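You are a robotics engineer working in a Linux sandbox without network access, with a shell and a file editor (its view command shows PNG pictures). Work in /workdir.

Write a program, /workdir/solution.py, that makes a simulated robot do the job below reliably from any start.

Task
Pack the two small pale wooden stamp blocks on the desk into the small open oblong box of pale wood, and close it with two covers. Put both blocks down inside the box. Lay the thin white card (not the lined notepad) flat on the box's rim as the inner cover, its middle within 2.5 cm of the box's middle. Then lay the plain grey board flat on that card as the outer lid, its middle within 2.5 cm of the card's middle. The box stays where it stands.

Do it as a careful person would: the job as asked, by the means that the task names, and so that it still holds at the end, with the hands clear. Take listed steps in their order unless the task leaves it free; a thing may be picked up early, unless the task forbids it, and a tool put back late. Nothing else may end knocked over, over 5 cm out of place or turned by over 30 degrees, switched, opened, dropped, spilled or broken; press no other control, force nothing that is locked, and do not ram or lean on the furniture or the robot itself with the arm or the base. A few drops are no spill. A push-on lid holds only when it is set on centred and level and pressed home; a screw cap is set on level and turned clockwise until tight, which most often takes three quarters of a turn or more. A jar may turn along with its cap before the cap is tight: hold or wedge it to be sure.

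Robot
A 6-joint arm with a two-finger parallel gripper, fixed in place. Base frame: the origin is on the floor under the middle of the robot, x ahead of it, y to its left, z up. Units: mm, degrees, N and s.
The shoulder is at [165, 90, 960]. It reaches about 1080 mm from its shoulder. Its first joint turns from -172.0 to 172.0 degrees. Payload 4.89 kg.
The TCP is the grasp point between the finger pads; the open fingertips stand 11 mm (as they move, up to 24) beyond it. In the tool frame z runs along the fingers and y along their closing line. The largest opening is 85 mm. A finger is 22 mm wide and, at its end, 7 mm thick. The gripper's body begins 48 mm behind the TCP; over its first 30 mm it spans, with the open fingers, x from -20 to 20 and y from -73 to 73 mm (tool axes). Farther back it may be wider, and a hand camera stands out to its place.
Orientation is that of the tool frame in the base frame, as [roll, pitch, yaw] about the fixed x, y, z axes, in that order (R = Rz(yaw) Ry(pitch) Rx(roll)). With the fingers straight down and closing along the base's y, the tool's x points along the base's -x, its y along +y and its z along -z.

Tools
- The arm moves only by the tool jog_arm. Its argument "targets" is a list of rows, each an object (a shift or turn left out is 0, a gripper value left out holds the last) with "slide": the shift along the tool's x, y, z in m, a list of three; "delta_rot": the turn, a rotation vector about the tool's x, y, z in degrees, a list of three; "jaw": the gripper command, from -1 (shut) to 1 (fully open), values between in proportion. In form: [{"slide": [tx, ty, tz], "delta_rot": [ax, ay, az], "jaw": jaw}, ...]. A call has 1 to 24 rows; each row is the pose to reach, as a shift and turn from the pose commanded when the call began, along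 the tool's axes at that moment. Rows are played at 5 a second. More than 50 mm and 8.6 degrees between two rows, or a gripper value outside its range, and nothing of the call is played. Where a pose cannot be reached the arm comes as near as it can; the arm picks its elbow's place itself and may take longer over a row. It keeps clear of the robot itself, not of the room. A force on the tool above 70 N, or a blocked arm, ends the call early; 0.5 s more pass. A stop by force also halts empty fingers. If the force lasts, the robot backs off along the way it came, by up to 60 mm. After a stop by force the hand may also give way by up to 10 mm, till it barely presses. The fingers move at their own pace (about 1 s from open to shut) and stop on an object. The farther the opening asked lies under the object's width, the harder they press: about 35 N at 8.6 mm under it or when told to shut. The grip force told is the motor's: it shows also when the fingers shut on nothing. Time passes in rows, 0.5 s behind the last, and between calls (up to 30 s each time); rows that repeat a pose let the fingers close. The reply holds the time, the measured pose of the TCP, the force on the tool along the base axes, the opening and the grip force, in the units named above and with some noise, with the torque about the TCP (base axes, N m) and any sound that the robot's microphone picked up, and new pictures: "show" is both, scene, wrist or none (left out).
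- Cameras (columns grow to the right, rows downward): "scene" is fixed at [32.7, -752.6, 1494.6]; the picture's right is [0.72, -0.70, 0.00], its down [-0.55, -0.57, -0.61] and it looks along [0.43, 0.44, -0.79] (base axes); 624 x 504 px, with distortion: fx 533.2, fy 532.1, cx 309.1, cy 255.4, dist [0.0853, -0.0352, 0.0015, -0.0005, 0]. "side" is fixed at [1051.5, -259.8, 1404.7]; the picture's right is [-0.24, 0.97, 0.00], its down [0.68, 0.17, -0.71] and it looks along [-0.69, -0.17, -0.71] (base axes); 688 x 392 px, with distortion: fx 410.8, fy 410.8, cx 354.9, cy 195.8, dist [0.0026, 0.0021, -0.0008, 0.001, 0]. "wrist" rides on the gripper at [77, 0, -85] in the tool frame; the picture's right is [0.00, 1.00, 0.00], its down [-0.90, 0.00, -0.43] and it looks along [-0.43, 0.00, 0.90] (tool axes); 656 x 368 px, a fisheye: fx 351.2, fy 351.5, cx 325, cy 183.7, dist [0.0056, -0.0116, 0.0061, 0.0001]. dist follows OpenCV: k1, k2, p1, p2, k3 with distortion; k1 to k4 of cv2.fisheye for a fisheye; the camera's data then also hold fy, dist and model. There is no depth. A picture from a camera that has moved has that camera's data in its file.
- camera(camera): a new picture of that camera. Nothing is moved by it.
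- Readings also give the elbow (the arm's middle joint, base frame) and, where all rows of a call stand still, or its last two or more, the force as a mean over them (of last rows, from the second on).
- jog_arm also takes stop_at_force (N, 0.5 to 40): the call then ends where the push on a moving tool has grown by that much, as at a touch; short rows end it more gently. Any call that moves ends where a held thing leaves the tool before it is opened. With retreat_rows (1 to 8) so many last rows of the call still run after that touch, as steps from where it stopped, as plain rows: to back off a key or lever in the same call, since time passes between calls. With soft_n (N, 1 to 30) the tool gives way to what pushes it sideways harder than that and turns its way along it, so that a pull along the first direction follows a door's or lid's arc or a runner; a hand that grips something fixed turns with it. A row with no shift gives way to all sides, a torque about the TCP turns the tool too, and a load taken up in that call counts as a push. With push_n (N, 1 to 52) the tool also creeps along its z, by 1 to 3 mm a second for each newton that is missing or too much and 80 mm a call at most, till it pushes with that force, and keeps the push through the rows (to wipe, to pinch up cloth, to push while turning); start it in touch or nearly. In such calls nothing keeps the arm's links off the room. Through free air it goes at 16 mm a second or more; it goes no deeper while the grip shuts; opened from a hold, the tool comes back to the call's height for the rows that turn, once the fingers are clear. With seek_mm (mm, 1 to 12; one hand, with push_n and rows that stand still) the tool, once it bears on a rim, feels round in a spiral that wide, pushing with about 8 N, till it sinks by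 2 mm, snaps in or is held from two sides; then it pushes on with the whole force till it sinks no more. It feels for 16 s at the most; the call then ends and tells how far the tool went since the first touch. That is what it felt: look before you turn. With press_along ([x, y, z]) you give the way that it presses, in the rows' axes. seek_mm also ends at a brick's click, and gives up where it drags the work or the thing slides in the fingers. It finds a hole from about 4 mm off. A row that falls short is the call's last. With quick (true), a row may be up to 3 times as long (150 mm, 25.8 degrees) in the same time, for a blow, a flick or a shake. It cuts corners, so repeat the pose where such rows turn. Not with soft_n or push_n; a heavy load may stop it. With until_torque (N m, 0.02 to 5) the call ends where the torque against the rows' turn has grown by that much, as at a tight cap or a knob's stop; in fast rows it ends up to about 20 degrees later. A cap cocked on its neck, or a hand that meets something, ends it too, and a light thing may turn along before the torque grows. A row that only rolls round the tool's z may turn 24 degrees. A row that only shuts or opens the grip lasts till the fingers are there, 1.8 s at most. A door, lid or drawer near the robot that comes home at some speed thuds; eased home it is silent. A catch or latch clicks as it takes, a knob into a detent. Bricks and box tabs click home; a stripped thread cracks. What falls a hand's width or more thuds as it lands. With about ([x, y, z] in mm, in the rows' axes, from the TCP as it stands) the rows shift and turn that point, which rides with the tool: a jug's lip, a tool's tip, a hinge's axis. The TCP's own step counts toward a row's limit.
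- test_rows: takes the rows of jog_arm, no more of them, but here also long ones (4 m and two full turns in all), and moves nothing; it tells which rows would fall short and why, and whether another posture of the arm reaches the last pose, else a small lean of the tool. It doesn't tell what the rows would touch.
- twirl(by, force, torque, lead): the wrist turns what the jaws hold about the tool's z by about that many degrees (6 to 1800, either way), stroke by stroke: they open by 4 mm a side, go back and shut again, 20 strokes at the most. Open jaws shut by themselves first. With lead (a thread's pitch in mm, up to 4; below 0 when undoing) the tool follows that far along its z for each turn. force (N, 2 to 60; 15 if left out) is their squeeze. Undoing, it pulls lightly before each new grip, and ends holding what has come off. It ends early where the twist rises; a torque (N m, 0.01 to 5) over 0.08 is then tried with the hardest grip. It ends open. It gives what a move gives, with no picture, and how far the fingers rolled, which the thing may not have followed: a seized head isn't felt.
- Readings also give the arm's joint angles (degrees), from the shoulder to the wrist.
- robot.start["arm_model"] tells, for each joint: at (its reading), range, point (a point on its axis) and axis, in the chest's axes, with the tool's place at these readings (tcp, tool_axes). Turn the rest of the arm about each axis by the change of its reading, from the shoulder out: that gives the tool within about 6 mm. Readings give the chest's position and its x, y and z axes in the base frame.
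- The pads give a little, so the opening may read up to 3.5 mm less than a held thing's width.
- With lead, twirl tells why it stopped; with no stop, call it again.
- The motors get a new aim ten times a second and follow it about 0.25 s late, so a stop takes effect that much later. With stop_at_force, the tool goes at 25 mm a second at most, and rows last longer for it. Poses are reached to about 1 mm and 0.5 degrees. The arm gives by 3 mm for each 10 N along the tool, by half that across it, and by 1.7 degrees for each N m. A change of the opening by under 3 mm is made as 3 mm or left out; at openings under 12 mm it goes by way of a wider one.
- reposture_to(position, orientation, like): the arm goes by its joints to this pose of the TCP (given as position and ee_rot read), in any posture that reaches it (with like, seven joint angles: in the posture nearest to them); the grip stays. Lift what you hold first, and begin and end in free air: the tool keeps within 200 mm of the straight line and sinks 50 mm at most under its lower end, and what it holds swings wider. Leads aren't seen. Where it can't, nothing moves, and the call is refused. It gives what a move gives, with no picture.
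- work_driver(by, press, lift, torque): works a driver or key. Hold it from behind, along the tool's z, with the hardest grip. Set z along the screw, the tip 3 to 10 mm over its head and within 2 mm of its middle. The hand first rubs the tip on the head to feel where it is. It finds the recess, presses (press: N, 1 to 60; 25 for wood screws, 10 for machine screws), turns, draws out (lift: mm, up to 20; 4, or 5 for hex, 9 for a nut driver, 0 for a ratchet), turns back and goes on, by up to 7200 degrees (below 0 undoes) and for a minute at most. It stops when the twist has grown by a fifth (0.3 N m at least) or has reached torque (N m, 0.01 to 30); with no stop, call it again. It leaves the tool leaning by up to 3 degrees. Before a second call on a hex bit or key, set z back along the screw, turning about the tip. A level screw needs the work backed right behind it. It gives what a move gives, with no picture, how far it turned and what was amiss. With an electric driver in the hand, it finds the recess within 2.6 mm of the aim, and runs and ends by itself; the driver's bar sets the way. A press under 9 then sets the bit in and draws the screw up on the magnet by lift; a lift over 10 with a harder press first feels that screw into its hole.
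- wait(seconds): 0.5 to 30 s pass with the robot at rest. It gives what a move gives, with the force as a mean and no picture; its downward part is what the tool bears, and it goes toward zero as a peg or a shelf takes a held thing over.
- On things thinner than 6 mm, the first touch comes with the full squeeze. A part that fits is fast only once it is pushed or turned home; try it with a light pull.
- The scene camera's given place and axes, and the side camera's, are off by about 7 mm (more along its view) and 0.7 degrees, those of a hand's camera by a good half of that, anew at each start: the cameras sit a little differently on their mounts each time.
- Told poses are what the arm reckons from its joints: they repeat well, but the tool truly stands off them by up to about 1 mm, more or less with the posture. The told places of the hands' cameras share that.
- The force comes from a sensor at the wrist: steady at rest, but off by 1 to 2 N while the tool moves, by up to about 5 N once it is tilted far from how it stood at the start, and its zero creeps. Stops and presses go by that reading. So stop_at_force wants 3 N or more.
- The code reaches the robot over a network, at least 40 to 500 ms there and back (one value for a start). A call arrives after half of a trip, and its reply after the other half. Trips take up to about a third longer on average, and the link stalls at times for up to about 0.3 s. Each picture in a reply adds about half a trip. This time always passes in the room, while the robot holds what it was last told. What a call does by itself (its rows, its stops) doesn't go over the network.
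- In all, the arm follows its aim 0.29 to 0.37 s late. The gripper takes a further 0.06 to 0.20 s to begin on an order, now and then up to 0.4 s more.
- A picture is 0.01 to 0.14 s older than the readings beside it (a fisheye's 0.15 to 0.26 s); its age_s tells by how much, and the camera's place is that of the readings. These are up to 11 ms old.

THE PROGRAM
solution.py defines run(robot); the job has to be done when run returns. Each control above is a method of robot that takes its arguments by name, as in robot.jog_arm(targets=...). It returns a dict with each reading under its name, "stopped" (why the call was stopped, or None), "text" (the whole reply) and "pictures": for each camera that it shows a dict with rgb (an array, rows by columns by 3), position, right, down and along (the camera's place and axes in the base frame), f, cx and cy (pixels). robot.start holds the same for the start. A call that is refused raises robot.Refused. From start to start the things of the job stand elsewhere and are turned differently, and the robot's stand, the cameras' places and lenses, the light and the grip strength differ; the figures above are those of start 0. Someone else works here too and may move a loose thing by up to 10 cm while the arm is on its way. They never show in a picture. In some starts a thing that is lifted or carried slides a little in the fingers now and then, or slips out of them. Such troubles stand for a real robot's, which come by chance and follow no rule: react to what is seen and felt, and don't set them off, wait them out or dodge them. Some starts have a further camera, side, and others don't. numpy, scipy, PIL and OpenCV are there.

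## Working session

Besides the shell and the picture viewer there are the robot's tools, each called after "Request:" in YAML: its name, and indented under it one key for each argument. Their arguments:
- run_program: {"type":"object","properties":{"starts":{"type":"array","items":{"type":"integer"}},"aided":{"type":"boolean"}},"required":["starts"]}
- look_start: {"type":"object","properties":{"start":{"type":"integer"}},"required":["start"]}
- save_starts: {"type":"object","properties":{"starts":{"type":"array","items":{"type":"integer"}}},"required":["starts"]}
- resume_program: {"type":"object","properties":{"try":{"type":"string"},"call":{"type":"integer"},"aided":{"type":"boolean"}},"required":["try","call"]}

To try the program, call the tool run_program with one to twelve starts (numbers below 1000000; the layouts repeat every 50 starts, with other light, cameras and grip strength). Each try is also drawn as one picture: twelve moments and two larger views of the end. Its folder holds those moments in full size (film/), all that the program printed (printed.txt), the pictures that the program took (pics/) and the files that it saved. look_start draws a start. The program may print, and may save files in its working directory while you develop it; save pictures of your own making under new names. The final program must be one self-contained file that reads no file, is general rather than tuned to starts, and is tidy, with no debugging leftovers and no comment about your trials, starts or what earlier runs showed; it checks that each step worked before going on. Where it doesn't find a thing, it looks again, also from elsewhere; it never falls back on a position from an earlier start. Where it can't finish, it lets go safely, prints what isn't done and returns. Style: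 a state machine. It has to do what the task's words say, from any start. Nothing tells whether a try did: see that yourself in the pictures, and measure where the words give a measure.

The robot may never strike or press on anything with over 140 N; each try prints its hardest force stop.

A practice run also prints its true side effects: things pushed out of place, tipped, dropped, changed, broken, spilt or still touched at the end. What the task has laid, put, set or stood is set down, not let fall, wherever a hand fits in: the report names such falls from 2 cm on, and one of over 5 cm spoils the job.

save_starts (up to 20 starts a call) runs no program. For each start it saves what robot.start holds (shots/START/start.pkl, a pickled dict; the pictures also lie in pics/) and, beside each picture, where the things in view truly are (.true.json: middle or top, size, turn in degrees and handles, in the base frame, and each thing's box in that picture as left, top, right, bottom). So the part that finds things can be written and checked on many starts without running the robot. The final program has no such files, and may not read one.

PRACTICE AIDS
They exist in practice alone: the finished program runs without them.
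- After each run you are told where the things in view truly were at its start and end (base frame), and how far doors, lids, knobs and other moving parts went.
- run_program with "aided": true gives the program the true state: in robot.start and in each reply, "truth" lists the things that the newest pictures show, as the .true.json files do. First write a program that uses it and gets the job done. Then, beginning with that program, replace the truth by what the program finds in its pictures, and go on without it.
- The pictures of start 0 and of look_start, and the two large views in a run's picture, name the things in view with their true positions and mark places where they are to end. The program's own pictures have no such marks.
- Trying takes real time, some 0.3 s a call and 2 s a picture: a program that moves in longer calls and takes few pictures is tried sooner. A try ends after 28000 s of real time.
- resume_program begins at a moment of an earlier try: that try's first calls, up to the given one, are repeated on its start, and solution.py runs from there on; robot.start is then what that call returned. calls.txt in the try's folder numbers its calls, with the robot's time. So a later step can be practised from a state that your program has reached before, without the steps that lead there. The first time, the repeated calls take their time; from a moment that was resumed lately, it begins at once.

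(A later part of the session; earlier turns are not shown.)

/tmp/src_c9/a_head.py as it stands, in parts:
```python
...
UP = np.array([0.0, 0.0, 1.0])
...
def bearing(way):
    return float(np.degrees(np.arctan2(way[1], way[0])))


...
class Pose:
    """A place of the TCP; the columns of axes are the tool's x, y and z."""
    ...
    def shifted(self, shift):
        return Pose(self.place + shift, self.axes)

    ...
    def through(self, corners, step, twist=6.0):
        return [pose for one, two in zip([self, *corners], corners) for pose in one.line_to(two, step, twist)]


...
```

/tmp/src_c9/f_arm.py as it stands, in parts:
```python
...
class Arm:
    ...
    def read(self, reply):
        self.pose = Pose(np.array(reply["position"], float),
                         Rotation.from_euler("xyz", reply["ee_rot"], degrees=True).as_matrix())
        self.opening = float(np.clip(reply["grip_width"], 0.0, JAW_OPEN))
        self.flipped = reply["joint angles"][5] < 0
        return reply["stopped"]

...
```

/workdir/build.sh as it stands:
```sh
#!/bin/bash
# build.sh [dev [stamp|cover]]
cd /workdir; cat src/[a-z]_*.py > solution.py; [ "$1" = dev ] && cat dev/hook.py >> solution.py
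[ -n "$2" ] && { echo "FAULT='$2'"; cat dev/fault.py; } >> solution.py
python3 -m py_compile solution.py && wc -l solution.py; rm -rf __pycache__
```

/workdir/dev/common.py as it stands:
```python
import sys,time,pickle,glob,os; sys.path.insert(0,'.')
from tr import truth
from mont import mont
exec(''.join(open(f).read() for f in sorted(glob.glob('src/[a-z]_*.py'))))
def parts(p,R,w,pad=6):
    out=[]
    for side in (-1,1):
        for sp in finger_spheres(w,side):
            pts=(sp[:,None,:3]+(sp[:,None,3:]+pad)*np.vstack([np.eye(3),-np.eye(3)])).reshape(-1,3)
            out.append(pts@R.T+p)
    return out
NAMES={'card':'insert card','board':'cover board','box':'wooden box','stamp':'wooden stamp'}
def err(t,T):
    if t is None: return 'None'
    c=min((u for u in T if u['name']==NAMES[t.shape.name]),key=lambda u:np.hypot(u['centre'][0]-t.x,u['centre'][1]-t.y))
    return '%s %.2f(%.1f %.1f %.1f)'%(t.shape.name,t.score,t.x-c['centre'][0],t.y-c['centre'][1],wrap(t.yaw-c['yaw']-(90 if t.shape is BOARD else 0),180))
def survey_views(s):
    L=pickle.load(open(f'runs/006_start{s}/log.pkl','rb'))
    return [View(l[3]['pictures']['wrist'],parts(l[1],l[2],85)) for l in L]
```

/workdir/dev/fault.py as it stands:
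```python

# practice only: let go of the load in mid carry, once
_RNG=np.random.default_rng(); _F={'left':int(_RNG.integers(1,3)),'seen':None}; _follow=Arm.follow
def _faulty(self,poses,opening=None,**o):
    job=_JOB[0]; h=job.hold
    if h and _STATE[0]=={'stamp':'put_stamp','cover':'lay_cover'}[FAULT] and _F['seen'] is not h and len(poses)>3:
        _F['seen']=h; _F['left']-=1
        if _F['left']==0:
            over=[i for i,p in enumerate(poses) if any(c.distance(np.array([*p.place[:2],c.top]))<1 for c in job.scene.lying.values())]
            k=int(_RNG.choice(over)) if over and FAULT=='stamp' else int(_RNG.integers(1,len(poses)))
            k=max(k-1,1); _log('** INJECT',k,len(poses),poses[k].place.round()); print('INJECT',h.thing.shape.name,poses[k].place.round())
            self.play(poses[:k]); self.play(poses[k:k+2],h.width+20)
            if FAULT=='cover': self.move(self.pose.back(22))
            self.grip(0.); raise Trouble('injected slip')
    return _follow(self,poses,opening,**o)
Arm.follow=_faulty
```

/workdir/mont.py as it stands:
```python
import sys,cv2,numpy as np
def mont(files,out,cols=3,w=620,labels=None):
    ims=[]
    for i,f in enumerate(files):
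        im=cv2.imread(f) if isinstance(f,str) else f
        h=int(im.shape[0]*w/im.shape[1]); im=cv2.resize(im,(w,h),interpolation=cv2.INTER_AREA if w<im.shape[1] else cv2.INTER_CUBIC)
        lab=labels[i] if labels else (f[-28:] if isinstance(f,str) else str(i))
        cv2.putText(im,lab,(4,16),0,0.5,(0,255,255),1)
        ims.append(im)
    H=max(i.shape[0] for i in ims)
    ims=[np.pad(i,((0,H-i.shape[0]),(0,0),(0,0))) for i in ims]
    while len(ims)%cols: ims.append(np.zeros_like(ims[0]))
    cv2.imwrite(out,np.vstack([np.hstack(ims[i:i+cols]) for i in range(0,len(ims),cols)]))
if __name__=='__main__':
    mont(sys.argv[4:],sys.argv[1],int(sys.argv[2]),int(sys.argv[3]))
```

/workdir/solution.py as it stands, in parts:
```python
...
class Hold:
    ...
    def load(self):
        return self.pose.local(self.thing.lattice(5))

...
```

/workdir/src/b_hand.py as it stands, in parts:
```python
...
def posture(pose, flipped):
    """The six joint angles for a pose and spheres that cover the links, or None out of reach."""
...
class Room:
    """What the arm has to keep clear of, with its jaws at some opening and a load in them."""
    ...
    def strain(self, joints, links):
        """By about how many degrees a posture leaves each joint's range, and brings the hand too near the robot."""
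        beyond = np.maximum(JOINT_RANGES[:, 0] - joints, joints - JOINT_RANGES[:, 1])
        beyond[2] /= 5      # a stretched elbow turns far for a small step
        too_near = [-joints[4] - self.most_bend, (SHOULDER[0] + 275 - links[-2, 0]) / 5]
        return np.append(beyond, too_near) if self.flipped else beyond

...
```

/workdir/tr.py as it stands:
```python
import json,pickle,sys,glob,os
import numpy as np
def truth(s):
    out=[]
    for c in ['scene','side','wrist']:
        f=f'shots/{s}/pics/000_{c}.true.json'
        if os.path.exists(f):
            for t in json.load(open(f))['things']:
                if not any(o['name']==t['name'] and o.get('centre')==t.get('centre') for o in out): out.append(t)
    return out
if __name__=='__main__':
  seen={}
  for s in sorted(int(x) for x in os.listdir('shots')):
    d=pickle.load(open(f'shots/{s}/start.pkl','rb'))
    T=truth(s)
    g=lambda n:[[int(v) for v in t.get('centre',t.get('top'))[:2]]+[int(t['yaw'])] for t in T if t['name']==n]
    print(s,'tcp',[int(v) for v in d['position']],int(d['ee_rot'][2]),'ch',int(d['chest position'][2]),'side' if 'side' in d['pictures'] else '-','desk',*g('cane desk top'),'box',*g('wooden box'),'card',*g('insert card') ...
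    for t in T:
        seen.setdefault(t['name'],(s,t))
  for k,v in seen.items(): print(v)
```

Request:
run_program:
  starts: [111,118,172,171,159,112,113,114,116,117]
  aided: true

```text
start 111: the program ran to its end; ended at 428 s after 170 calls; force stops 0; side effects: none; picture: runs/025_start111/film.png
truly, at the start (base frame, mm): wooden stamp middle [421.0, -549.0, 746.0], turned 158.0 degrees; wooden box middle [728.0, -573.0, 760.0], turned 5.0 degrees; wooden stamp middle [212.0, -728.0, 746.0], turned -82.0 degrees; insert card middle [541.0, -550.0, 735.0], turned 0.0 degrees; cane desk top top [100.0, -795.0, 735.0], turned 0.0 degrees; cover board middle [191.0, -578.0, 737.0], turned 0.0 degrees
truly, at the end (base frame, mm): wooden stamp middle [690.0, -576.0, 751.0], turned 94.0 degrees; wooden box middle [728.0, -573.0, 760.0], turned 5.0 degrees; wooden stamp middle [750.0, -572.0, 751.0], turned -85.0 degrees; insert card middle [727.0, -569.0, 785.0], turned 5.0 degrees; cane desk top top [100.0, -795.0, 735.0], turned 0.0 degrees; cover board middle [726.0, -564.0, 788.0], turned 5.0 degrees; desk lamp shade middle [686.0, -694.0, 923.0], turned to -0.0 degrees (shut 0.0, open 50.0)
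truly, parts that move: desk lamp shade turns from 0 (shut) to 50 (open) degrees: -0 at the start, -0 to -0 on the way, -0 at the end; keyboard delete key slides from 0 (shut) to 2 (open) mm: -0 at the start, -0 to -0 on the way, -0 at the end; keyboard dash key slides from 0 (shut) to 2 (open) mm: -0 at the start, -0 to -0 on the way, -0 at the end; keyboard zero key slides from 0 (shut) to 2 (open) mm: -0 at the start, -0 to -0 on the way, -0 at the end; keyboard nine key slides from 0 (shut) to 2 (open) mm: -0 at the start, -0 to -0 on the way, -0 at the end; keyboard p key slides from 0 (shut) to 2 (open) mm: -0 at the start, -0 to -0 on the way, -0 at the end; keyboard enter key slides from 0 (shut) to 2 (open) mm: -0 at the start, -0 to -0 on the way, -0 at the end; keyboard eight key slides from 0 (shut) to 2 (open) mm: -0 at the start, -0 to -0 on the way, -0 at the end
LAY_COVER: the arm was stopped: stopped in row 11: the held thing left the tool; the commanded pose is now the measured one
Done.
MD CB TS PS CB MR CB TS PS CB SC SC TC LC CC SC SC SC TC LC R S CC SC SC TC LC CC | t 428 calls 170 pics 39 real 611

start 118: the program ran to its end; ended at 305 s after 124 calls; force stops 0; side effects: none; picture: runs/025_start118/film.png
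truly, at the start (base frame, mm): wooden stamp middle [558.0, -846.0, 746.0], turned 90.0 degrees; wooden box middle [610.0, -527.0, 760.0], turned 5.0 degrees; wooden stamp middle [357.0, -656.0, 746.0], turned -130.0 degrees; insert card middle [414.0, -469.0, 735.0], turned 0.0 degrees; cane desk top top [100.0, -745.0, 735.0], turned 0.0 degrees; cover board middle [274.0, -533.0, 737.0], turned 0.0 degrees; file folder middle [-32.0, -594.0, 987.0], turned -3.0 degrees; file folder middle [-48.0, -599.0, 984.0], turned -3.0 degrees; spiral notebook middle [-64.0, -603.0, 977.0], turned -3.0 degrees; file folder middle [-195.0, -588.0, 987.0], turned -3.0 degrees; acrylic file sorter middle [-165.0, -585.0, 862.0], turned -3.0 degrees; pen box middle [-88.0, -778.0, 835.0], turned -52.0 degrees; small box middle [-111.0, -666.0, 758.0], turned -2.0 degrees; acrylic file sorter drawer middle [-165.0, -590.0, 764.0], slid to 0.0 (shut 0.0, open 150.0); ring binder middle [-246.0, -586.0, 977.0], turned -3.0 degrees; keyboard eight key middle [134.0, -890.0, 754.0], slid to -0.0 (shut 0.0, open 2.0)
truly, at the end (base frame, mm): wooden stamp middle [590.0, -529.0, 751.0], turned 95.0 degrees; wooden box middle [610.0, -527.0, 760.0], turned 5.0 degrees; wooden stamp middle [648.0, -522.0, 751.0], turned -84.0 degrees; insert card middle [609.0, -522.0, 785.0], turned 5.0 degrees; cane desk top top [100.0, -745.0, 735.0], turned 0.0 degrees; cover board middle [609.0, -518.0, 788.0], turned 5.0 degrees; desk lamp shade middle [686.0, -644.0, 923.0], turned to -0.0 degrees (shut 0.0, open 50.0)
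truly, parts that move: acrylic file sorter drawer slides from 0 (shut) to 150 (open) mm: 0 at the start, 0 to 0 on the way, 0 at the end; keyboard eight key slides from 0 (shut) to 2 (open) mm: -0 at the start, -0 to -0 on the way, -0 at the end; desk lamp shade turns from 0 (shut) to 50 (open) degrees: -0 at the start, -0 to -0 on the way, -0 at the end; desk lamp button slides from 0 (shut) to 2 (open) mm: -0 at the start, -0 to -0 on the way, -0 at the end; keyboard delete key slides from 0 (shut) to 2 (open) mm: -0 at the start, -0 to -0 on the way, -0 at the end; keyboard dash key slides from 0 (shut) to 2 (open) mm: -0 at the start, -0 to -0 on the way, -0 at the end; keyboard zero key slides from 0 (shut) to 2 (open) mm: -0 at the start, -0 to -0 on the way, -0 at the end; keyboard enter key slides from 0 (shut) to 2 (open) mm: -0 at the start, -0 to -0 on the way, -0 at the end
Done.
MD CB TS PS CB MR CB TS PS CB SC SC TC LC CC SC SC TC LC CC | t 305 calls 124 pics 27 real 464

start 172: the program ran to its end; ended at 460 s after 167 calls; force stops 0; side effects: none; picture: runs/025_start172/film.png
truly, at the start (base frame, mm): wooden stamp middle [557.0, -811.0, 746.0], turned -125.0 degrees; wooden box middle [561.0, -571.0, 760.0], turned 5.0 degrees; wooden stamp middle [413.0, -430.0, 746.0], turned 52.0 degrees; insert card middle [523.0, -428.0, 735.0], turned 0.0 degrees; cane desk top top [100.0, -695.0, 735.0], turned 0.0 degrees; cover board middle [162.0, -490.0, 737.0], turned 0.0 degrees
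truly, at the end (base frame, mm): wooden stamp middle [543.0, -572.0, 751.0], turned 95.0 degrees; wooden box middle [561.0, -571.0, 760.0], turned 5.0 degrees; wooden stamp middle [600.0, -564.0, 751.0], turned -84.0 degrees; insert card middle [561.0, -565.0, 785.0], turned 5.0 degrees; cane desk top top [100.0, -695.0, 735.0], turned 0.0 degrees; cover board middle [561.0, -560.0, 788.0], turned 5.0 degrees; desk lamp shade middle [686.0, -594.0, 923.0], turned to -0.0 degrees (shut 0.0, open 50.0)
truly, parts that move: desk lamp shade turns from 0 (shut) to 50 (open) degrees: -0 at the start, -0 to -0 on the way, -0 at the end; desk lamp button slides from 0 (shut) to 2 (open) mm: -0 at the start, -0 to -0 on the way, -0 at the end; keyboard delete key slides from 0 (shut) to 2 (open) mm: -0 at the start, -0 to -0 on the way, -0 at the end; keyboard zero key slides from 0 (shut) to 2 (open) mm: -0 at the start, -0 to -0 on the way, -0 at the end; keyboard nine key slides from 0 (shut) to 2 (open) mm: -0 at the start, -0 to -0 on the way, -0 at the end; keyboard dash key slides from 0 (shut) to 2 (open) mm: -0 at the start, -0 to -0 on the way, -0 at the end; keyboard eight key slides from 0 (shut) to 2 (open) mm: -0 at the start, -0 to -0 on the way, -0 at the end; keyboard p key slides from 0 (shut) to 2 (open) mm: -0 at the start, -0 to -0 on the way, -0 at the end
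Done.
MD CB TS PS CB MR CB TS PS TS PS CB SC SC SC TC LC CC SC SC SC TC LC CC | t 460 calls 167 pics 33 real 656

start 171: the program ran to its end; ended at 408 s after 174 calls; force stops 0; side effects: none; picture: runs/025_start171/film.png
truly, at the start (base frame, mm): wooden stamp middle [298.0, -707.0, 746.0], turned -54.0 degrees; wooden box middle [521.0, -643.0, 760.0], turned 5.0 degrees; wooden stamp middle [336.0, -645.0, 746.0], turned -8.0 degrees; insert card middle [457.0, -520.0, 735.0], turned 0.0 degrees; cane desk top top [50.0, -795.0, 735.0], turned 0.0 degrees; cover board middle [52.0, -568.0, 737.0], turned 0.0 degrees
truly, at the end (base frame, mm): wooden stamp middle [559.0, -639.0, 751.0], turned -84.0 degrees; wooden box middle [521.0, -643.0, 760.0], turned 5.0 degrees; wooden stamp middle [503.0, -646.0, 751.0], turned 95.0 degrees; insert card middle [520.0, -638.0, 785.0], turned 6.0 degrees; cane desk top top [50.0, -795.0, 735.0], turned 0.0 degrees; cover board middle [520.0, -634.0, 788.0], turned 6.0 degrees; desk lamp shade middle [636.0, -694.0, 923.0], turned to -0.0 degrees (shut 0.0, open 50.0)
truly, parts that move: desk lamp shade turns from 0 (shut) to 50 (open) degrees: -0 at the start, -0 to -0 on the way, -0 at the end; desk lamp button slides from 0 (shut) to 2 (open) mm: -0 at the start, -0 to -0 on the way, -0 at the end; keyboard delete key slides from 0 (shut) to 2 (open) mm: -0 at the start, -0 to -0 on the way, -0 at the end; keyboard zero key slides from 0 (shut) to 2 (open) mm: -0 at the start, -0 to -0 on the way, -0 at the end; keyboard dash key slides from 0 (shut) to 2 (open) mm: -0 at the start, -0 to -0 on the way, -0 at the end; keyboard enter key slides from 0 (shut) to 2 (open) mm: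 -0 at the start, -0 to -0 on the way, -0 at the end; keyboard p key slides from 0 (shut) to 2 (open) mm: -0 at the start, -0 to -0 on the way, -0 at the end; keyboard nine key slides from 0 (shut) to 2 (open) mm: -0 at the start, -0 to -0 on the way, -0 at the end
TAKE_STAMP: the fingers did not close on the stamp
Done.
MD CB TS PS CB MR CB TS R S CB TS PS CB SC SC TC LC CC SC SC SC SC TC LC CC | t 408 calls 174 pics 39 real 612

start 159: the program ran to its end; ended at 345 s after 142 calls; force stops 0; side effects: none; picture: runs/025_start159/film.png
truly, at the start (base frame, mm): wooden stamp middle [326.0, -631.0, 746.0], turned 175.0 degrees; wooden box middle [558.0, -606.0, 760.0], turned 5.0 degrees; wooden stamp middle [312.0, -476.0, 746.0], turned -110.0 degrees; insert card middle [517.0, -464.0, 735.0], turned 0.0 degrees; cane desk top top [100.0, -745.0, 735.0], turned 0.0 degrees; cover board middle [141.0, -524.0, 737.0], turned 0.0 degrees; file folder middle [-32.0, -594.0, 987.0], turned -3.0 degrees; file folder middle [-48.0, -599.0, 984.0], turned -3.0 degrees; spiral notebook middle [-64.0, -603.0, 977.0], turned -3.0 degrees; journal middle [-96.0, -609.0, 962.0], turned -3.0 degrees; planner middle [-122.0, -607.0, 959.0], turned -3.0 degrees
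truly, at the end (base frame, mm): wooden stamp middle [537.0, -606.0, 751.0], turned -86.0 degrees; wooden box middle [558.0, -606.0, 760.0], turned 5.0 degrees; wooden stamp middle [595.0, -601.0, 751.0], turned 96.0 degrees; insert card middle [556.0, -599.0, 785.0], turned 5.0 degrees; cane desk top top [100.0, -745.0, 735.0], turned 0.0 degrees; cover board middle [555.0, -592.0, 788.0], turned 5.0 degrees; desk lamp shade middle [686.0, -644.0, 923.0], turned to -0.0 degrees (shut 0.0, open 50.0)
truly, parts that move: desk lamp shade turns from 0 (shut) to 50 (open) degrees: -0 at the start, -0 to -0 on the way, -0 at the end; desk lamp button slides from 0 (shut) to 2 (open) mm: -0 at the start, -0 to -0 on the way, -0 at the end; keyboard delete key slides from 0 (shut) to 2 (open) mm: -0 at the start, -0 to -0 on the way, -0 at the end; keyboard dash key slides from 0 (shut) to 2 (open) mm: -0 at the start, -0 to -0 on the way, -0 at the end; keyboard zero key slides from 0 (shut) to 2 (open) mm: -0 at the start, -0 to -0 on the way, -0 at the end; keyboard nine key slides from 0 (shut) to 2 (open) mm: -0 at the start, -0 to -0 on the way, -0 at the end; keyboard p key slides from 0 (shut) to 2 (open) mm: -0 at the start, -0 to -0 on the way, -0 at the end; keyboard enter key slides from 0 (shut) to 2 (open) mm: -0 at the start, -0 to -0 on the way, -0 at the end
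Done.
MD CB TS PS CB MR CB TS PS CB SC SC TC LC CC SC SC SC TC LC CC | t 345 calls 142 pics 29 real 535

start 112: the program ran to its end; ended at 309 s after 124 calls; force stops 0; side effects: none; picture: runs/025_start112/film.png
truly, at the start (base frame, mm): wooden stamp middle [539.0, -607.0, 746.0], turned 98.0 degrees; wooden box middle [717.0, -560.0, 760.0], turned 5.0 degrees; wooden stamp middle [423.0, -549.0, 746.0], turned 162.0 degrees; insert card middle [558.0, -511.0, 735.0], turned 0.0 degrees; cane desk top top [150.0, -795.0, 735.0], turned 0.0 degrees; cover board middle [274.0, -604.0, 737.0], turned 0.0 degrees; file folder middle [18.0, -644.0, 987.0], turned -3.0 degrees; file folder middle [2.0, -649.0, 984.0], turned -3.0 degrees; spiral notebook middle [-14.0, -653.0, 977.0], turned -3.0 degrees; sketchbook middle [-30.0, -659.0, 962.0], turned -3.0 degrees; journal middle [-46.0, -659.0, 962.0], turned -3.0 degrees; planner middle [-72.0, -657.0, 959.0], turned -3.0 degrees; book middle [-96.0, -671.0, 942.0], turned -3.0 degrees; file folder middle [-145.0, -638.0, 987.0], turned -3.0 degrees; book middle [-120.0, -670.0, 944.0], turned -3.0 degrees; padded envelope middle [-160.0, -638.0, 984.0], turned -3.0 degrees
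truly, at the end (base frame, mm): wooden stamp middle [696.0, -562.0, 751.0], turned 95.0 degrees; wooden box middle [717.0, -560.0, 760.0], turned 5.0 degrees; wooden stamp middle [755.0, -556.0, 751.0], turned 96.0 degrees; insert card middle [716.0, -555.0, 785.0], turned 5.0 degrees; cane desk top top [150.0, -795.0, 735.0], turned 0.0 degrees; cover board middle [715.0, -551.0, 788.0], turned 5.0 degrees; desk lamp shade middle [736.0, -694.0, 923.0], turned to -0.0 degrees (shut 0.0, open 50.0)
truly, parts that move: desk lamp shade turns from 0 (shut) to 50 (open) degrees: -0 at the start, -0 to -0 on the way, -0 at the end; keyboard delete key slides from 0 (shut) to 2 (open) mm: -0 at the start, -0 to -0 on the way, -0 at the end; desk lamp button slides from 0 (shut) to 2 (open) mm: -0 at the start, -0 to -0 on the way, -0 at the end; keyboard dash key slides from 0 (shut) to 2 (open) mm: -0 at the start, -0 to -0 on the way, -0 at the end; keyboard zero key slides from 0 (shut) to 2 (open) mm: -0 at the start, -0 to -0 on the way, -0 at the end; keyboard enter key slides from 0 (shut) to 2 (open) mm: -0 at the start, -0 to -0 on the way, -0 at the end; keyboard p key slides from 0 (shut) to 2 (open) mm: -0 at the start, -0 to -0 on the way, -0 at the end; keyboard nine key slides from 0 (shut) to 2 (open) mm: -0 at the start, -0 to -0 on the way, -0 at the end
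Done.
MD CB TS PS CB MR CB TS PS CB SC SC TC LC CC SC SC TC LC CC | t 309 calls 124 pics 27 real 454

start 113: the program ran to its end; ended at 358 s after 141 calls; force stops 0; side effects: none; picture: runs/025_start113/film.png
truly, at the start (base frame, mm): wooden stamp middle [648.0, -590.0, 746.0], turned -134.0 degrees; wooden box middle [775.0, -551.0, 760.0], turned 5.0 degrees; wooden stamp middle [507.0, -560.0, 746.0], turned 156.0 degrees; insert card middle [326.0, -673.0, 735.0], turned 0.0 degrees; cane desk top top [100.0, -795.0, 735.0], turned 0.0 degrees; cover board middle [249.0, -541.0, 737.0], turned 0.0 degrees
truly, at the end (base frame, mm): wooden stamp middle [795.0, -549.0, 751.0], turned -85.0 degrees; wooden box middle [775.0, -551.0, 760.0], turned 5.0 degrees; wooden stamp middle [737.0, -554.0, 751.0], turned 94.0 degrees; insert card middle [774.0, -546.0, 785.0], turned 5.0 degrees; cane desk top top [100.0, -795.0, 735.0], turned 0.0 degrees; cover board middle [773.0, -541.0, 788.0], turned 5.0 degrees; desk lamp shade middle [686.0, -694.0, 923.0], turned to -0.0 degrees (shut 0.0, open 50.0)
truly, parts that move: desk lamp shade turns from 0 (shut) to 50 (open) degrees: -0 at the start, -0 to -0 on the way, -0 at the end; desk lamp button slides from 0 (shut) to 2 (open) mm: -0 at the start, -0 to -0 on the way, -0 at the end; keyboard delete key slides from 0 (shut) to 2 (open) mm: -0 at the start, -0 to -0 on the way, -0 at the end; keyboard dash key slides from 0 (shut) to 2 (open) mm: -0 at the start, -0 to -0 on the way, -0 at the end; keyboard zero key slides from 0 (shut) to 2 (open) mm: -0 at the start, -0 to -0 on the way, -0 at the end; keyboard nine key slides from 0 (shut) to 2 (open) mm: -0 at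 the start, -0 to -0 on the way, -0 at the end; keyboard p key slides from 0 (shut) to 2 (open) mm: -0 at the start, -0 to -0 on the way, -0 at the end; keyboard enter key slides from 0 (shut) to 2 (open) mm: -0 at the start, -0 to -0 on the way, -0 at the end
Done.
MD CB TS PS CB MR CB TS PS CB SC SC SC SC TC LC CC SC SC TC LC CC | t 358 calls 141 pics 31 real 528

start 114: the program ran to its end; ended at 333 s after 132 calls; force stops 0; side effects: none; picture: runs/025_start114/film.png
truly, at the start (base frame, mm): wooden stamp middle [583.0, -605.0, 746.0], turned -164.0 degrees; wooden box middle [714.0, -450.0, 760.0], turned 5.0 degrees; wooden stamp middle [468.0, -574.0, 746.0], turned 41.0 degrees; insert card middle [523.0, -485.0, 735.0], turned 0.0 degrees; cane desk top top [150.0, -695.0, 735.0], turned 0.0 degrees; cover board middle [199.0, -557.0, 737.0], turned 0.0 degrees; file folder middle [18.0, -544.0, 987.0], turned -3.0 degrees; file folder middle [2.0, -549.0, 984.0], turned -3.0 degrees; spiral notebook middle [-14.0, -553.0, 977.0], turned -3.0 degrees; sketchbook middle [-30.0, -559.0, 962.0], turned -3.0 degrees; journal middle [-46.0, -559.0, 962.0], turned -3.0 degrees; planner middle [-72.0, -557.0, 959.0], turned -3.0 degrees; book middle [-96.0, -571.0, 942.0], turned -3.0 degrees; pen box middle [-38.0, -728.0, 835.0], turned -52.0 degrees; book middle [-120.0, -570.0, 944.0], turned -3.0 degrees; file folder middle [-145.0, -538.0, 987.0], turned -3.0 degrees
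truly, at the end (base frame, mm): wooden stamp middle [695.0, -453.0, 751.0], turned 95.0 degrees; wooden box middle [714.0, -450.0, 760.0], turned 5.0 degrees; wooden stamp middle [753.0, -448.0, 751.0], turned 96.0 degrees; insert card middle [714.0, -444.0, 785.0], turned 5.0 degrees; cane desk top top [150.0, -695.0, 735.0], turned 0.0 degrees; cover board middle [714.0, -440.0, 788.0], turned 9.0 degrees; desk lamp shade middle [736.0, -594.0, 923.0], turned to -0.0 degrees (shut 0.0, open 50.0)
truly, parts that move: desk lamp shade turns from 0 (shut) to 50 (open) degrees: -0 at the start, -0 to -0 on the way, -0 at the end; desk lamp button slides from 0 (shut) to 2 (open) mm: -0 at the start, -0 to -0 on the way, -0 at the end; keyboard delete key slides from 0 (shut) to 2 (open) mm: -0 at the start, -0 to -0 on the way, -0 at the end; keyboard zero key slides from 0 (shut) to 2 (open) mm: -0 at the start, -0 to -0 on the way, -0 at the end; keyboard nine key slides from 0 (shut) to 2 (open) mm: -0 at the start, -0 to -0 on the way, -0 at the end; keyboard dash key slides from 0 (shut) to 2 (open) mm: -0 at the start, -0 to -0 on the way, -0 at the end; keyboard eight key slides from 0 (shut) to 2 (open) mm: -0 at the start, -0 to -0 on the way, -0 at the end; keyboard p key slides from 0 (shut) to 2 (open) mm: -0 at the start, -0 to -0 on the way, -0 at the end
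Done.
MD CB TS PS CB MR CB TS PS CB SC SC TC LC CC SC SC SC TC LC CC | t 333 calls 132 pics 29 real 485

start 116: the program ran to its end; ended at 373 s after 137 calls; force stops 0; side effects: none; picture: runs/025_start116/film.png
truly, at the start (base frame, mm): wooden stamp middle [449.0, -633.0, 746.0], turned 176.0 degrees; wooden box middle [619.0, -562.0, 760.0], turned 5.0 degrees; wooden stamp middle [205.0, -676.0, 746.0], turned 174.0 degrees; insert card middle [368.0, -544.0, 735.0], turned 0.0 degrees; cane desk top top [50.0, -795.0, 735.0], turned 0.0 degrees; cover board middle [179.0, -533.0, 737.0], turned 0.0 degrees; file folder middle [-82.0, -644.0, 987.0], turned -3.0 degrees; file folder middle [-98.0, -649.0, 984.0], turned -3.0 degrees; spiral notebook middle [-114.0, -653.0, 977.0], turned -3.0 degrees; journal middle [-146.0, -659.0, 962.0], turned -3.0 degrees; planner middle [-172.0, -657.0, 959.0], turned -3.0 degrees; acrylic file sorter middle [-215.0, -635.0, 862.0], turned -3.0 degrees; file folder middle [-245.0, -638.0, 987.0], turned -3.0 degrees; acrylic file sorter drawer middle [-215.0, -640.0, 764.0], slid to 0.0 (shut 0.0, open 150.0); ring binder middle [-296.0, -636.0, 977.0], turned -3.0 degrees; small box middle [-161.0, -716.0, 758.0], turned -2.0 degrees
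truly, at the end (base frame, mm): wooden stamp middle [598.0, -563.0, 751.0], turned 95.0 degrees; wooden box middle [619.0, -562.0, 760.0], turned 5.0 degrees; wooden stamp middle [656.0, -557.0, 751.0], turned -84.0 degrees; insert card middle [620.0, -558.0, 785.0], turned 5.0 degrees; cane desk top top [50.0, -795.0, 735.0], turned 0.0 degrees; cover board middle [620.0, -552.0, 788.0], turned 6.0 degrees; desk lamp shade middle [636.0, -694.0, 923.0], turned to -0.0 degrees (shut 0.0, open 50.0)
truly, parts that move: acrylic file sorter drawer slides from 0 (shut) to 150 (open) mm: 0 at the start, 0 to 0 on the way, 0 at the end; desk lamp shade turns from 0 (shut) to 50 (open) degrees: -0 at the start, -0 to -0 on the way, -0 at the end; desk lamp button slides from 0 (shut) to 2 (open) mm: -0 at the start, -0 to -0 on the way, -0 at the end; keyboard delete key slides from 0 (shut) to 2 (open) mm: -0 at the start, -0 to -0 on the way, -0 at the end; keyboard dash key slides from 0 (shut) to 2 (open) mm: -0 at the start, -0 to -0 on the way, -0 at the end; keyboard zero key slides from 0 (shut) to 2 (open) mm: -0 at the start, -0 to -0 on the way, -0 at the end; keyboard enter key slides from 0 (shut) to 2 (open) mm: -0 at the start, -0 to -0 on the way, -0 at the end; keyboard p key slides from 0 (shut) to 2 (open) mm: -0 at the start, -0 to -0 on the way, -0 at the end
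Done.
MD CB TS TS PS CB MR CB TS PS CB SC SC TC LC CC SC SC SC TC LC CC | t 373 calls 137 pics 31 real 541

start 117: the program ran to its end; ended at 392 s after 134 calls; force stops 0; side effects: none; picture: runs/025_start117/film.png
truly, at the start (base frame, mm): wooden stamp middle [310.0, -659.0, 746.0], turned 99.0 degrees; wooden box middle [622.0, -517.0, 760.0], turned 5.0 degrees; wooden stamp middle [294.0, -568.0, 746.0], turned -93.0 degrees; insert card middle [452.0, -538.0, 735.0], turned 0.0 degrees; cane desk top top [50.0, -745.0, 735.0], turned 0.0 degrees; cover board middle [114.0, -536.0, 737.0], turned 0.0 degrees; file folder middle [-82.0, -594.0, 987.0], turned -3.0 degrees; file folder middle [-98.0, -599.0, 984.0], turned -3.0 degrees; spiral notebook middle [-114.0, -603.0, 977.0], turned -3.0 degrees; sketchbook middle [-130.0, -609.0, 962.0], turned -3.0 degrees; journal middle [-146.0, -609.0, 962.0], turned -3.0 degrees; desk lamp shade middle [636.0, -644.0, 923.0], turned to -0.0 degrees (shut 0.0, open 50.0)
truly, at the end (base frame, mm): wooden stamp middle [603.0, -518.0, 751.0], turned 95.0 degrees; wooden box middle [622.0, -517.0, 760.0], turned 5.0 degrees; wooden stamp middle [660.0, -514.0, 751.0], turned -84.0 degrees; insert card middle [622.0, -514.0, 785.0], turned 5.0 degrees; cane desk top top [50.0, -745.0, 735.0], turned 0.0 degrees; cover board middle [621.0, -510.0, 788.0], turned 5.0 degrees; desk lamp shade middle [636.0, -644.0, 923.0], turned to -0.0 degrees (shut 0.0, open 50.0)
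truly, parts that move: desk lamp shade turns from 0 (shut) to 50 (open) degrees: -0 at the start, -0 to -0 on the way, -0 at the end; desk lamp button slides from 0 (shut) to 2 (open) mm: -0 at the start, -0 to -0 on the way, -0 at the end; keyboard delete key slides from 0 (shut) to 2 (open) mm: -0 at the start, -0 to -0 on the way, -0 at the end; keyboard zero key slides from 0 (shut) to 2 (open) mm: -0 at the start, -0 to -0 on the way, -0 at the end; keyboard dash key slides from 0 (shut) to 2 (open) mm: -0 at the start, -0 to -0 on the way, -0 at the end; keyboard nine key slides from 0 (shut) to 2 (open) mm: -0 at the start, -0 to -0 on the way, -0 at the end; keyboard p key slides from 0 (shut) to 2 (open) mm: -0 at the start, -0 to -0 on the way, -0 at the end; keyboard enter key slides from 0 (shut) to 2 (open) mm: -0 at the start, -0 to -0 on the way, -0 at the end
Done.
MD CB TS PS CB MR CB TS PS CB SC SC TC LC CC SC SC SC TC LC CC | t 391 calls 134 pics 29 real 571
```

```bash
cd /workdir; grep -n "== lay_cover" runs/025_start111/log.txt; n=$(grep -n "== lay_cover" runs/025_start111/log.txt | sed -n 2p | cut -d: -f1); sed -n "$((n-12)),$((n+40))p" runs/025_start111/log.txt | cut -c1-230; grep -h "\*\*" runs/025_start*/log.txt | cut -c1-170
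```

```text
135:== lay_cover call 86 t 218.4
193:== lay_cover call 123 t 313.1
249:== lay_cover call 160 t 399.1
  recognise board board@(344,-513,734,y89) s0.89 e(-0.0 1.8 0.6)
== take_cover call 114 t 287.3
   #115 jog n2  t290 p[344.3, -521.1, 955.4] F[0.4, -1.1, -0.4] w30.4 q[-74, 17, 98, 115, 90, 16] 
   #116 jog n10  t292 p[519.5, -328.9, 1000.1] F[0.8, -1.1, -0.8] w30.4 q[-49, 10, 99, 110, 90, 40] 
   #117 rep n0  t298 p[520.2, -329.5, 999.8] F[2.2, 3.7, -3.8] w30.4 q[-38, 10, 125, 44, -117, -89] 
   #118 jog n14  t302 p[337.1, -421.5, 935.5] F[1.3, 1.5, -1.5] w30.4 q[-67, 18, 96, -40, -99, -69] 
   #119 camera
  recognise board board@(344,-514,734,y89) s0.90 e(0.4 1.0 0.6)
   #120 jog n14  t306 p[347.5, -389.9, 736.6] F[0.6, 2.8, -2.2] w30.4 q[-50, 51, 133, 94, -131, -90] 
   #121 jog n10 {'stop_at_force': 5.0} t308 p[347.0, -424.6, 736.8] F[2.1, 3.1, -3.1] w30.4 q[-54, 50, 131, 91, -126, -90] 
   #122 jog n2  t310 p[347.0, -424.6, 736.7] F[2.4, 3.2, -3.2] w3.8 q[-54, 50, 130, 91, -126, -90] 
   #123 jog n10  t313 p[346.1, -424.8, 822.1] F[1.6, 2.9, -4.7] w3.8 q[-55, 35, 134, 79, -126, -89] 
== lay_cover call 123 t 313.1
   plan_lay (array([ 718.4, -474. ,  789. ]), array([ 0.08, -1.  ,  0.  ]), np.float64(18.0))
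   #124 jog n19  t316 p[557.1, -452.3, 819.4] F[2.4, 3.0, -3.3] w0.0 q[-37, 46, 101, 58, -140, -90] stopped in row 11: the held thing left the tool; the command
** SLID cover board lay_cover # 124 [-53.5 -82.6   9.7] ([507.0, -555.0, 737.0], -1.0, 0)
!! Trouble('the arm was stopped: stopped in row 11: the held thing left the tool; the commanded pose is now the measured one')
== recover call 124 t 315.9
   #125 jog n2  t317 p[556.9, -452.3, 819.3] F[2.0, 3.1, -2.5] w0.0 q[-37, 46, 101, 58, -140, -90] 
== survey call 125 t 317.0
   #126 jog n9  t320 p[520.4, -328.7, 999.1] F[1.6, 4.1, -3.7] w30.1 q[-37, 10, 125, 45, -117, -90] 
   #127 rep n0  t325 p[520.1, -330.0, 999.8] F[0.5, -0.5, -0.6] w30.1 q[-49, 11, 98, 109, 89, 40] 
   #128 jog n10  t329 p[300.2, -399.0, 1164.9] F[0.2, -0.9, -0.9] w85.1 q[-75, -6, 92, 86, 90, 14] 
   #129 jog n2  t330 p[300.5, -400.1, 1164.8] F[0.3, -0.4, -1.4] w85.1 q[-75, -6, 92, 86, 90, 14] 
   #130 camera
   #131 jog n8  t332 p[559.7, -439.7, 1110.1] F[0.7, -0.8, -1.4] w85.1 q[-56, 21, 69, 89, 80, 83] 
   #132 camera
   #133 jog n8  t335 p[380.4, -550.1, 1130.5] F[0.0, -0.6, -0.7] w85.1 q[-72, 22, 62, 77, 87, 16] 
   #134 camera
   #135 jog n14  t339 p[480.5, -629.9, 1120.1] F[0.5, 0.1, -0.6] w85.1 q[-66, 37, 42, 80, 90, -66] 
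   #136 camera
   #137 jog n9  t342 p[670.0, -572.1, 1001.4] F[1.4, -0.3, -1.0] w85.1 q[-52, 51, 36, 87, 90, -52] 
   #138 camera
  things box@(727,-571,734,y5) s0.99 e(-0.8 1.8 -0.1) board@(506,-553,734,y89) s0.90 e(-0.9 2.5 -0.3) card@(726,-568,784,y5) s0.88 e(-1.3 0.8 -0.2) stamp@(748,-569,739,y95) s1.00 e(-1.9 2.6 -0.1) stamp@(691,-573,739,y90) s0.86 e(1
== check_cover call 138 t 341.7
   #139 jog n21  t351 p[717.5, -576.6, 982.9] F[0.1, -0.4, -0.3] w85.1 q[-50, 63, 15, 78, 90, 84] 
   #140 camera
  recognise card card@(726,-568,784,y5) s0.98 e(-0.5 1.1 -0.2)
== slide_cover call 140 t 351.1
   #141 jog n15  t356 p[510.9, -556.6, 955.1] F[1.0, -0.5, -0.1] w85.1 q[-61, 32, 74, 107, 89, -16] 
   #142 camera
  recognise board board@(506,-552,734,y89) s0.91 e(-1.3 3.0 -0.2)
   plan_slide (array([ 506., -552.,  758.]), array([-0., 38.,  0.]), 60.0, array([ 0.,  0., -1.]), 90)
   #143 jog n2  t358 p[511.0, -556.6, 955.1] F[0.8, -0.4, -0.4] w60.5 q[-61, 32, 74, 107, 89, -16] 
   #144 jog n9  t361 p[505.7, -551.9, 822.9] F[1.2, -0.6, -1.1] w60.5 q[-62, 39, 84, 124, 89, 28] 
   #145 jog n4  t363 p[505.9, -552.2, 769.1] F[0.9, 0.4, 0.2] w60.5 q[-62, 44, 85, 130, 89, 28] 
   #146 jog n13 {'stop_at_force': 4.0} t366 p[505.5, -552.0, 757.7] F[0.7, -0.7, 0.8] w60.5 q[-61, 45, 85, 131, 90, 28] stopped in row 11: the force on the tool changed by as much 
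   #147 camera
  confirm board True
   #148 jog n11 {'push_n': 6.0} t369 p[505.4, -515.9, 757.5] F[1.3, -2.2, 4.8] w60.5 q[-60, 42, 91, 134, 90, 30] 
      truth cover board ([507.0, -518.0, 737.0], -1.0, 0)
   #149 jog n5  t371 p[505.1, -513.9, 819.5] F[1.2, -0.4, -1.2] w60.5 q[-60, 37, 90, 126, 90, 30] 
      truth cover board ([507.0, -517.0, 737.0], -1.0, 0)
** SLID insert card lay_cover # 89 [-0.  -3.5  0.1] ([727.0, -569.0, 785.0], 5.0, 0)
** SLID cover board lay_cover # 124 [-53.5 -82.6   9.7] ([507.0, -555.0, 737.0], -1.0, 0)
** SLID wooden stamp put_stamp # 33 [0.5 0.6 5.9] ([615.0, -525.0, 812.0], -85.0, 1)
** SLID insert card lay_cover # 89 [-0.  -3.   0.2] ([609.0, -522.0, 785.0], 5.0, 0)
** SLID insert card lay_cover # 96 [ 0.1 -8.1  0.3] ([556.0, -599.0, 785.0], 5.0, 0)
** SLID cover board lay_cover # 134 [ 0.  -6.3 -0.4] ([555.0, -592.0, 788.0], 5.0, 0)
** MOVED wooden stamp ([382.0, -681.0, 746.0], -10.0, 0) from ([336.0, -645.0, 746.0], -8.0, 0) take_stamp # 60
** MOVED wooden stamp ([409.0, -702.0, 746.0], -9.0, 0) from ([382.0, -681.0, 746.0], -10.0, 0) take_stamp # 61
** SLID insert card lay_cover # 119 [ 0.1 -8.   0.4] ([520.0, -638.0, 785.0], 5.0, 0)
** SLID cover board lay_cover # 166 [-0.  -6.8  0.7] ([520.0, -634.0, 788.0], 6.0, 0)
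** SLID insert card lay_cover # 121 [ 0.1 -8.1  0.3] ([561.0, -565.0, 785.0], 5.0, 0)
** SLID cover board lay_cover # 159 [ 0.1 -6.9 -0.2] ([561.0, -560.0, 788.0], 5.0, 0)
```

View /workdir/runs/025_start111/film.png

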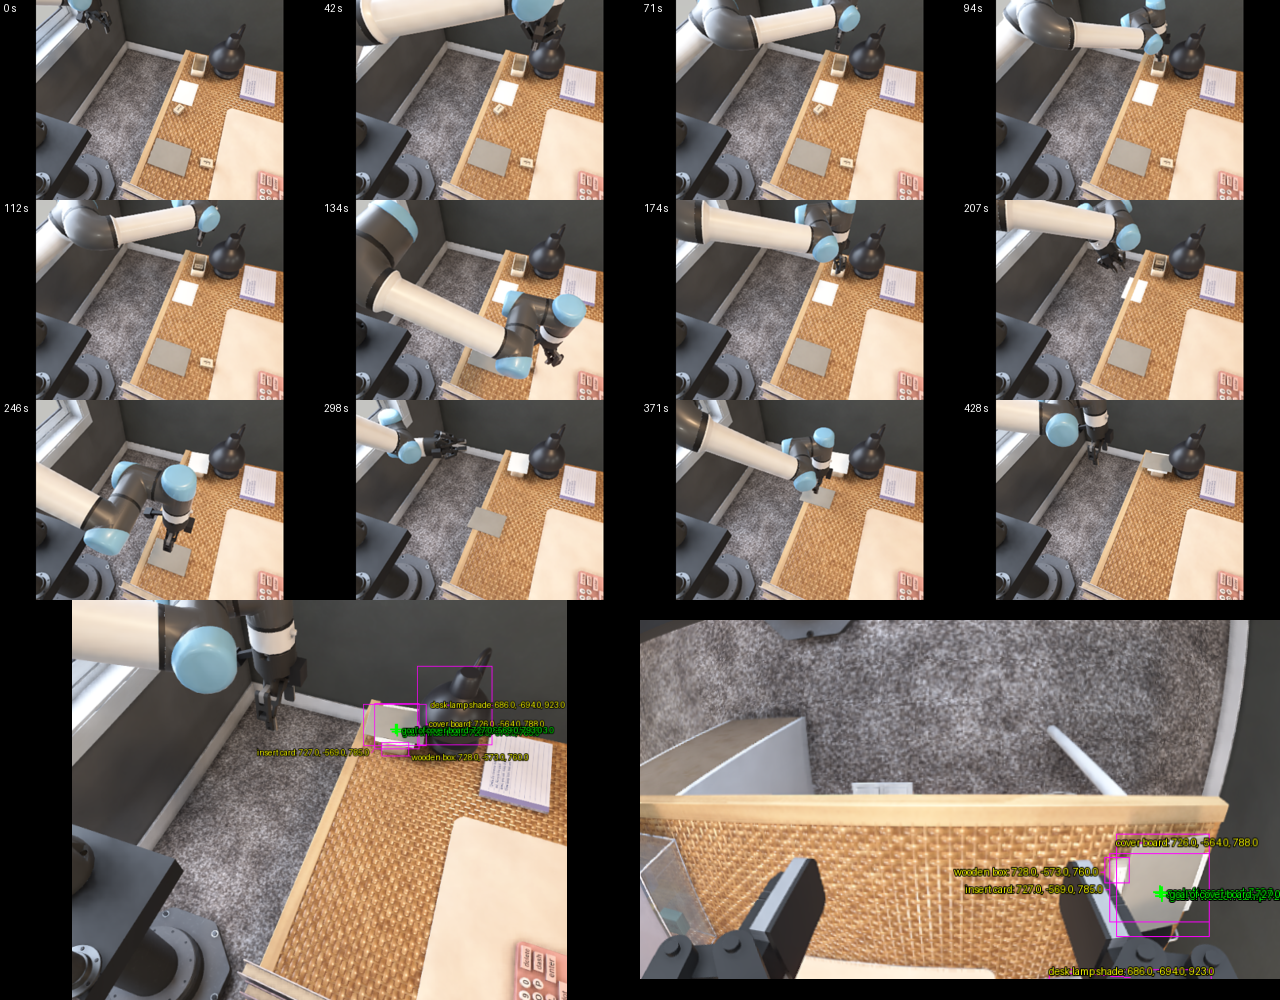

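```bash
cd /workdir; python3 - <<'E'
import pickle,numpy as np
rows=[]
for k in range(40):
    s=pickle.load(open(f'shots/{k}/start.pkl','rb'))
    am=s['arm_model']
    if k==0: print(list(s.keys())); print(str(am)[:900])
    w=s['pictures']['wrist']
    rows.append([*s['chest position'],*s['position'],*s['ee_rot'],w['rgb'].shape[0],w['rgb'].shape[1],w['f'],w.get('model')=='fisheye',s['grip_width']])
r=np.array(rows,float); print(r.min(0).round(1)); print(r.max(0).round(1))
E
./build.sh; python3 dev/lint.py; grep -n "truth\|open(\|pickle\|print(" solution.py; awk 'length>120' solution.py | wc -l
```

```text
['stopped', 'text', 't', 'position', 'ee_rot', 'ft_force', 'ft_torque', 'grip_width', 'gripper_force', 'joint angles', 'elbow', 'chest position', 'chest axes', 'pictures', 'arm_model']
{'at': [-49.54, -4.72, 0.0, 117.68, 113.0, 90.04, -49.48], 'range': [[-170.0, 170.0], [-95.0, 112.0], [0.0, 0.0], [2.0, 164.0], [-66.0, 273.0], [-170.0, 170.0], [-175.0, 175.0]], 'point': [[60.0, 0.0, 0.0], [165.0, 89.5, 0.0], [165.0, 89.5, 0.0], [42.7, 31.1, 423.6], [276.9, -243.5, 270.7], [373.5, -161.1, 270.7], [438.4, -237.3, 170.7]], 'axis': [[0.0, 0.0, 1.0], [0.7609, 0.6489, 0.0], [0.0, 0.0, 0.0], [0.7609, 0.6489, 0.0], [-0.7609, -0.6489, 0.0], [-0.6489, 0.7609, -0.0007], [-0.0001, -0.0009, -1.0]], 'slides': [False, False, False, False, False, False, False], 'tcp': [438.4, -237.4, 28.7], 'tool_axes': [[-1.0, 0.0011, 0.0001], [0.0011, 1.0, -0.0009], [-0.0001, -0.0009, -1.0]]}
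[-2.000e-01 -2.000e-01  9.598e+02 -7.500e+01 -7.757e+02  8.679e+02
 -1.800e+02 -2.000e-01 -1.800e+02  3.680e+02  6.560e+02  3.512e+02
  1.000e+00  8.500e+01]
[2.0000e-01 1.0000e-01 9.6030e+02 6.4820e+02 2.0170e+02 1.1243e+03
 1.8000e+02 1.0000e-01 1.8000e+02 3.6800e+02 6.5600e+02 3.5120e+02
 1.0000e+00 8.5300e+01]
1804 solution.py
once: ['numpy', 'map_desk', 'survey', 'check_box', 'make_room', 'take_stamp', 'put_stamp', 'slide_cover', 'take_cover', 'lay_cover', 'check_cover', 'retake_cover', 'recover']
long [] trailing []
[]
1496:                print(f"{state.name}: {setback}")
1502:            print(f"The hand could not be parked: {setback}")
1503:        print("Done." if state is State.DONE else f"Not done: {', '.join(STEPS[self.steps_done:])}.")
0
```

```bash
cd /workdir; export OMP_NUM_THREADS=1; cat > /tmp/t5.py <<'E'
exec(open('dev/common.py').read())
for k in range(40):
    s=pickle.load(open(f'shots/{k}/start.pkl','rb'))
    p=Pose(np.array(s['position']),Rotation.from_euler('xyz',s['ee_rot'],degrees=True).as_matrix())
    up=p.shifted(max(1165-p.place[2],0)*UP); to=Pose(np.array([300,-400,1165.]),p.axes)
    way=p.through([up,to],15); R=Room([],85)
    st=max(R.strain(*posture(q,False)).max() if posture(q,False) else 99 for q in way)
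    r=min(np.hypot(*(q.place[:2]-[60,0])) for q in way)
    print(k,p.place.round(),round(bearing(p.axes[:,0])),np.round(s['joint angles']).astype(int).tolist(),'strain %.0f r %.0f'%(st,r))
E
python3 /tmp/t5.py
```

```text
0 [ 438. -237.  989.] 180 [-50, -5, 0, 118, 113, 90, -50] strain -8 r 442
1 [ 198. -468. 1027.] -180 [-90, -1, 0, 108, 107, 90, -90] strain -10 r 466
2 [ 148. -450.  936.] -180 [-96, 1, 0, 121, 122, 90, -96] strain -8 r 455
3 [  15. -776. 1124.] -180 [-103, 42, 0, 35, 77, 90, -103] strain -2 r 466
4 [ 344. -422.  953.] 180 [-71, 6, 0, 112, 118, 90, -71] strain -9 r 466
5 [   5. -474.  937.] -180 [-113, 3, 0, 118, 122, 90, -113] strain -8 r 447
6 [ 127. -551. 1007.] -180 [-97, 9, 0, 100, 109, 90, -97] strain -12 r 466
7 [ 334. -541.  939.] 180 [-76, 20, 0, 98, 117, 90, -76] strain -11 r 466
8 [ 212. -609.  981.] 180 [-88, 20, 0, 90, 110, 90, -88] strain -11 r 466
9 [ 266. -563.  994.] 180 [-83, 16, 0, 94, 110, 90, -83] strain -12 r 466
10 [ 378. -512.  961.] -180 [-71, 18, 0, 96, 114, 90, -71] strain -12 r 466
11 [ 306. -439.  958.] 180 [-76, 5, 0, 113, 118, 90, -76] strain -9 r 466
12 [610.  -8. 968.] 180 [-15, 11, 0, 105, 115, 90, -15] strain -11 r 436
13 [ 168. -466. 1041.] -180 [-93, -2, 0, 108, 105, 90, -93] strain -10 r 465
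14 [ 328. -402. 1020.] -180 [-72, -1, 0, 109, 108, 90, -72] strain -10 r 466
15 [ 270. -499.  988.] 180 [-81, 8, 0, 104, 112, 90, -81] strain -11 r 466
16 [ 417. -457.  972.] -180 [-65, 14, 0, 99, 114, 90, -66] strain -12 r 466
17 [ 253. -487.  970.] 180 [-83, 7, 0, 108, 116, 90, -83] strain -10 r 466
18 [ 519. -325.  985.] 180 [-49, 12, 0, 101, 112, 90, -49] strain -12 r 466
19 [ 255. -519. 1044.] 180 [-83, 8, 0, 96, 104, 90, -83] strain -13 r 466
20 [ -49. -558. 1124.] 180 [-115, 8, 0, 84, 92, 90, -115] strain -13 r 463
21 [ 341. -308.  956.] 180 [-66, -7, 0, 125, 118, 90, -66] strain -7 r 416
22 [ 124. -457.  934.] -180 [-99, 1, 0, 121, 122, 90, -99] strain -8 r 455
23 [ 161. -447. 1037.] -180 [-94, -5, 0, 111, 105, 90, -94] strain -10 r 456
24 [513. -69. 940.] -180 [-26, 0, 0, 121, 121, 90, -26] strain -8 r 419
25 [  83. -636.  975.] 180 [-100, 22, 0, 89, 111, 90, -100] strain -10 r 466
26 [ 422. -159. 1034.] -180 [-44, -15, 0, 119, 104, 90, -44] strain -8 r 395
27 [ 440. -349. 1022.] -180 [-58, 3, 0, 104, 108, 90, -58] strain -11 r 466
28 [648. 202. 868.] 180 [6, 26, 0, 99, 126, 90, 6] strain -11 r 408
29 [ 330. -413. 1003.] -180 [-73, 1, 0, 110, 111, 90, -72] strain -10 r 466
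30 [ 591. -106. 1015.] 180 [-26, 7, 0, 101, 108, 90, -26] strain -12 r 452
31 [ 477.  -18. 1026.] 180 [-21, -11, 0, 117, 106, 90, -21] strain -9 r 386
32 [  19. -474. 1044.] -180 [-111, -3, 0, 108, 104, 90, -111] strain -10 r 448
33 [  75. -439.  914.] -180 [-106, 0, 0, 126, 126, 90, -106] strain -7 r 435
34 [ 508. -208. 1003.] -180 [-41, 1, 0, 110, 111, 90, -41] strain -10 r 457
35 [  93. -510. 1032.] -180 [-102, 2, 0, 104, 106, 90, -102] strain -11 r 466
36 [ 474. -213. 1022.] -180 [-44, -4, 0, 112, 108, 90, -44] strain -10 r 448
37 [ 331. -486.  988.] 180 [-75, 10, 0, 102, 112, 90, -75] strain -12 r 466
38 [ 354. -408.  975.] -180 [-70, 4, 0, 111, 115, 90, -70] strain -10 r 466
39 [ -75. -772. 1124.] 180 [-110, 44, 0, 32, 76, 90, -110] strain -1 r 466
```

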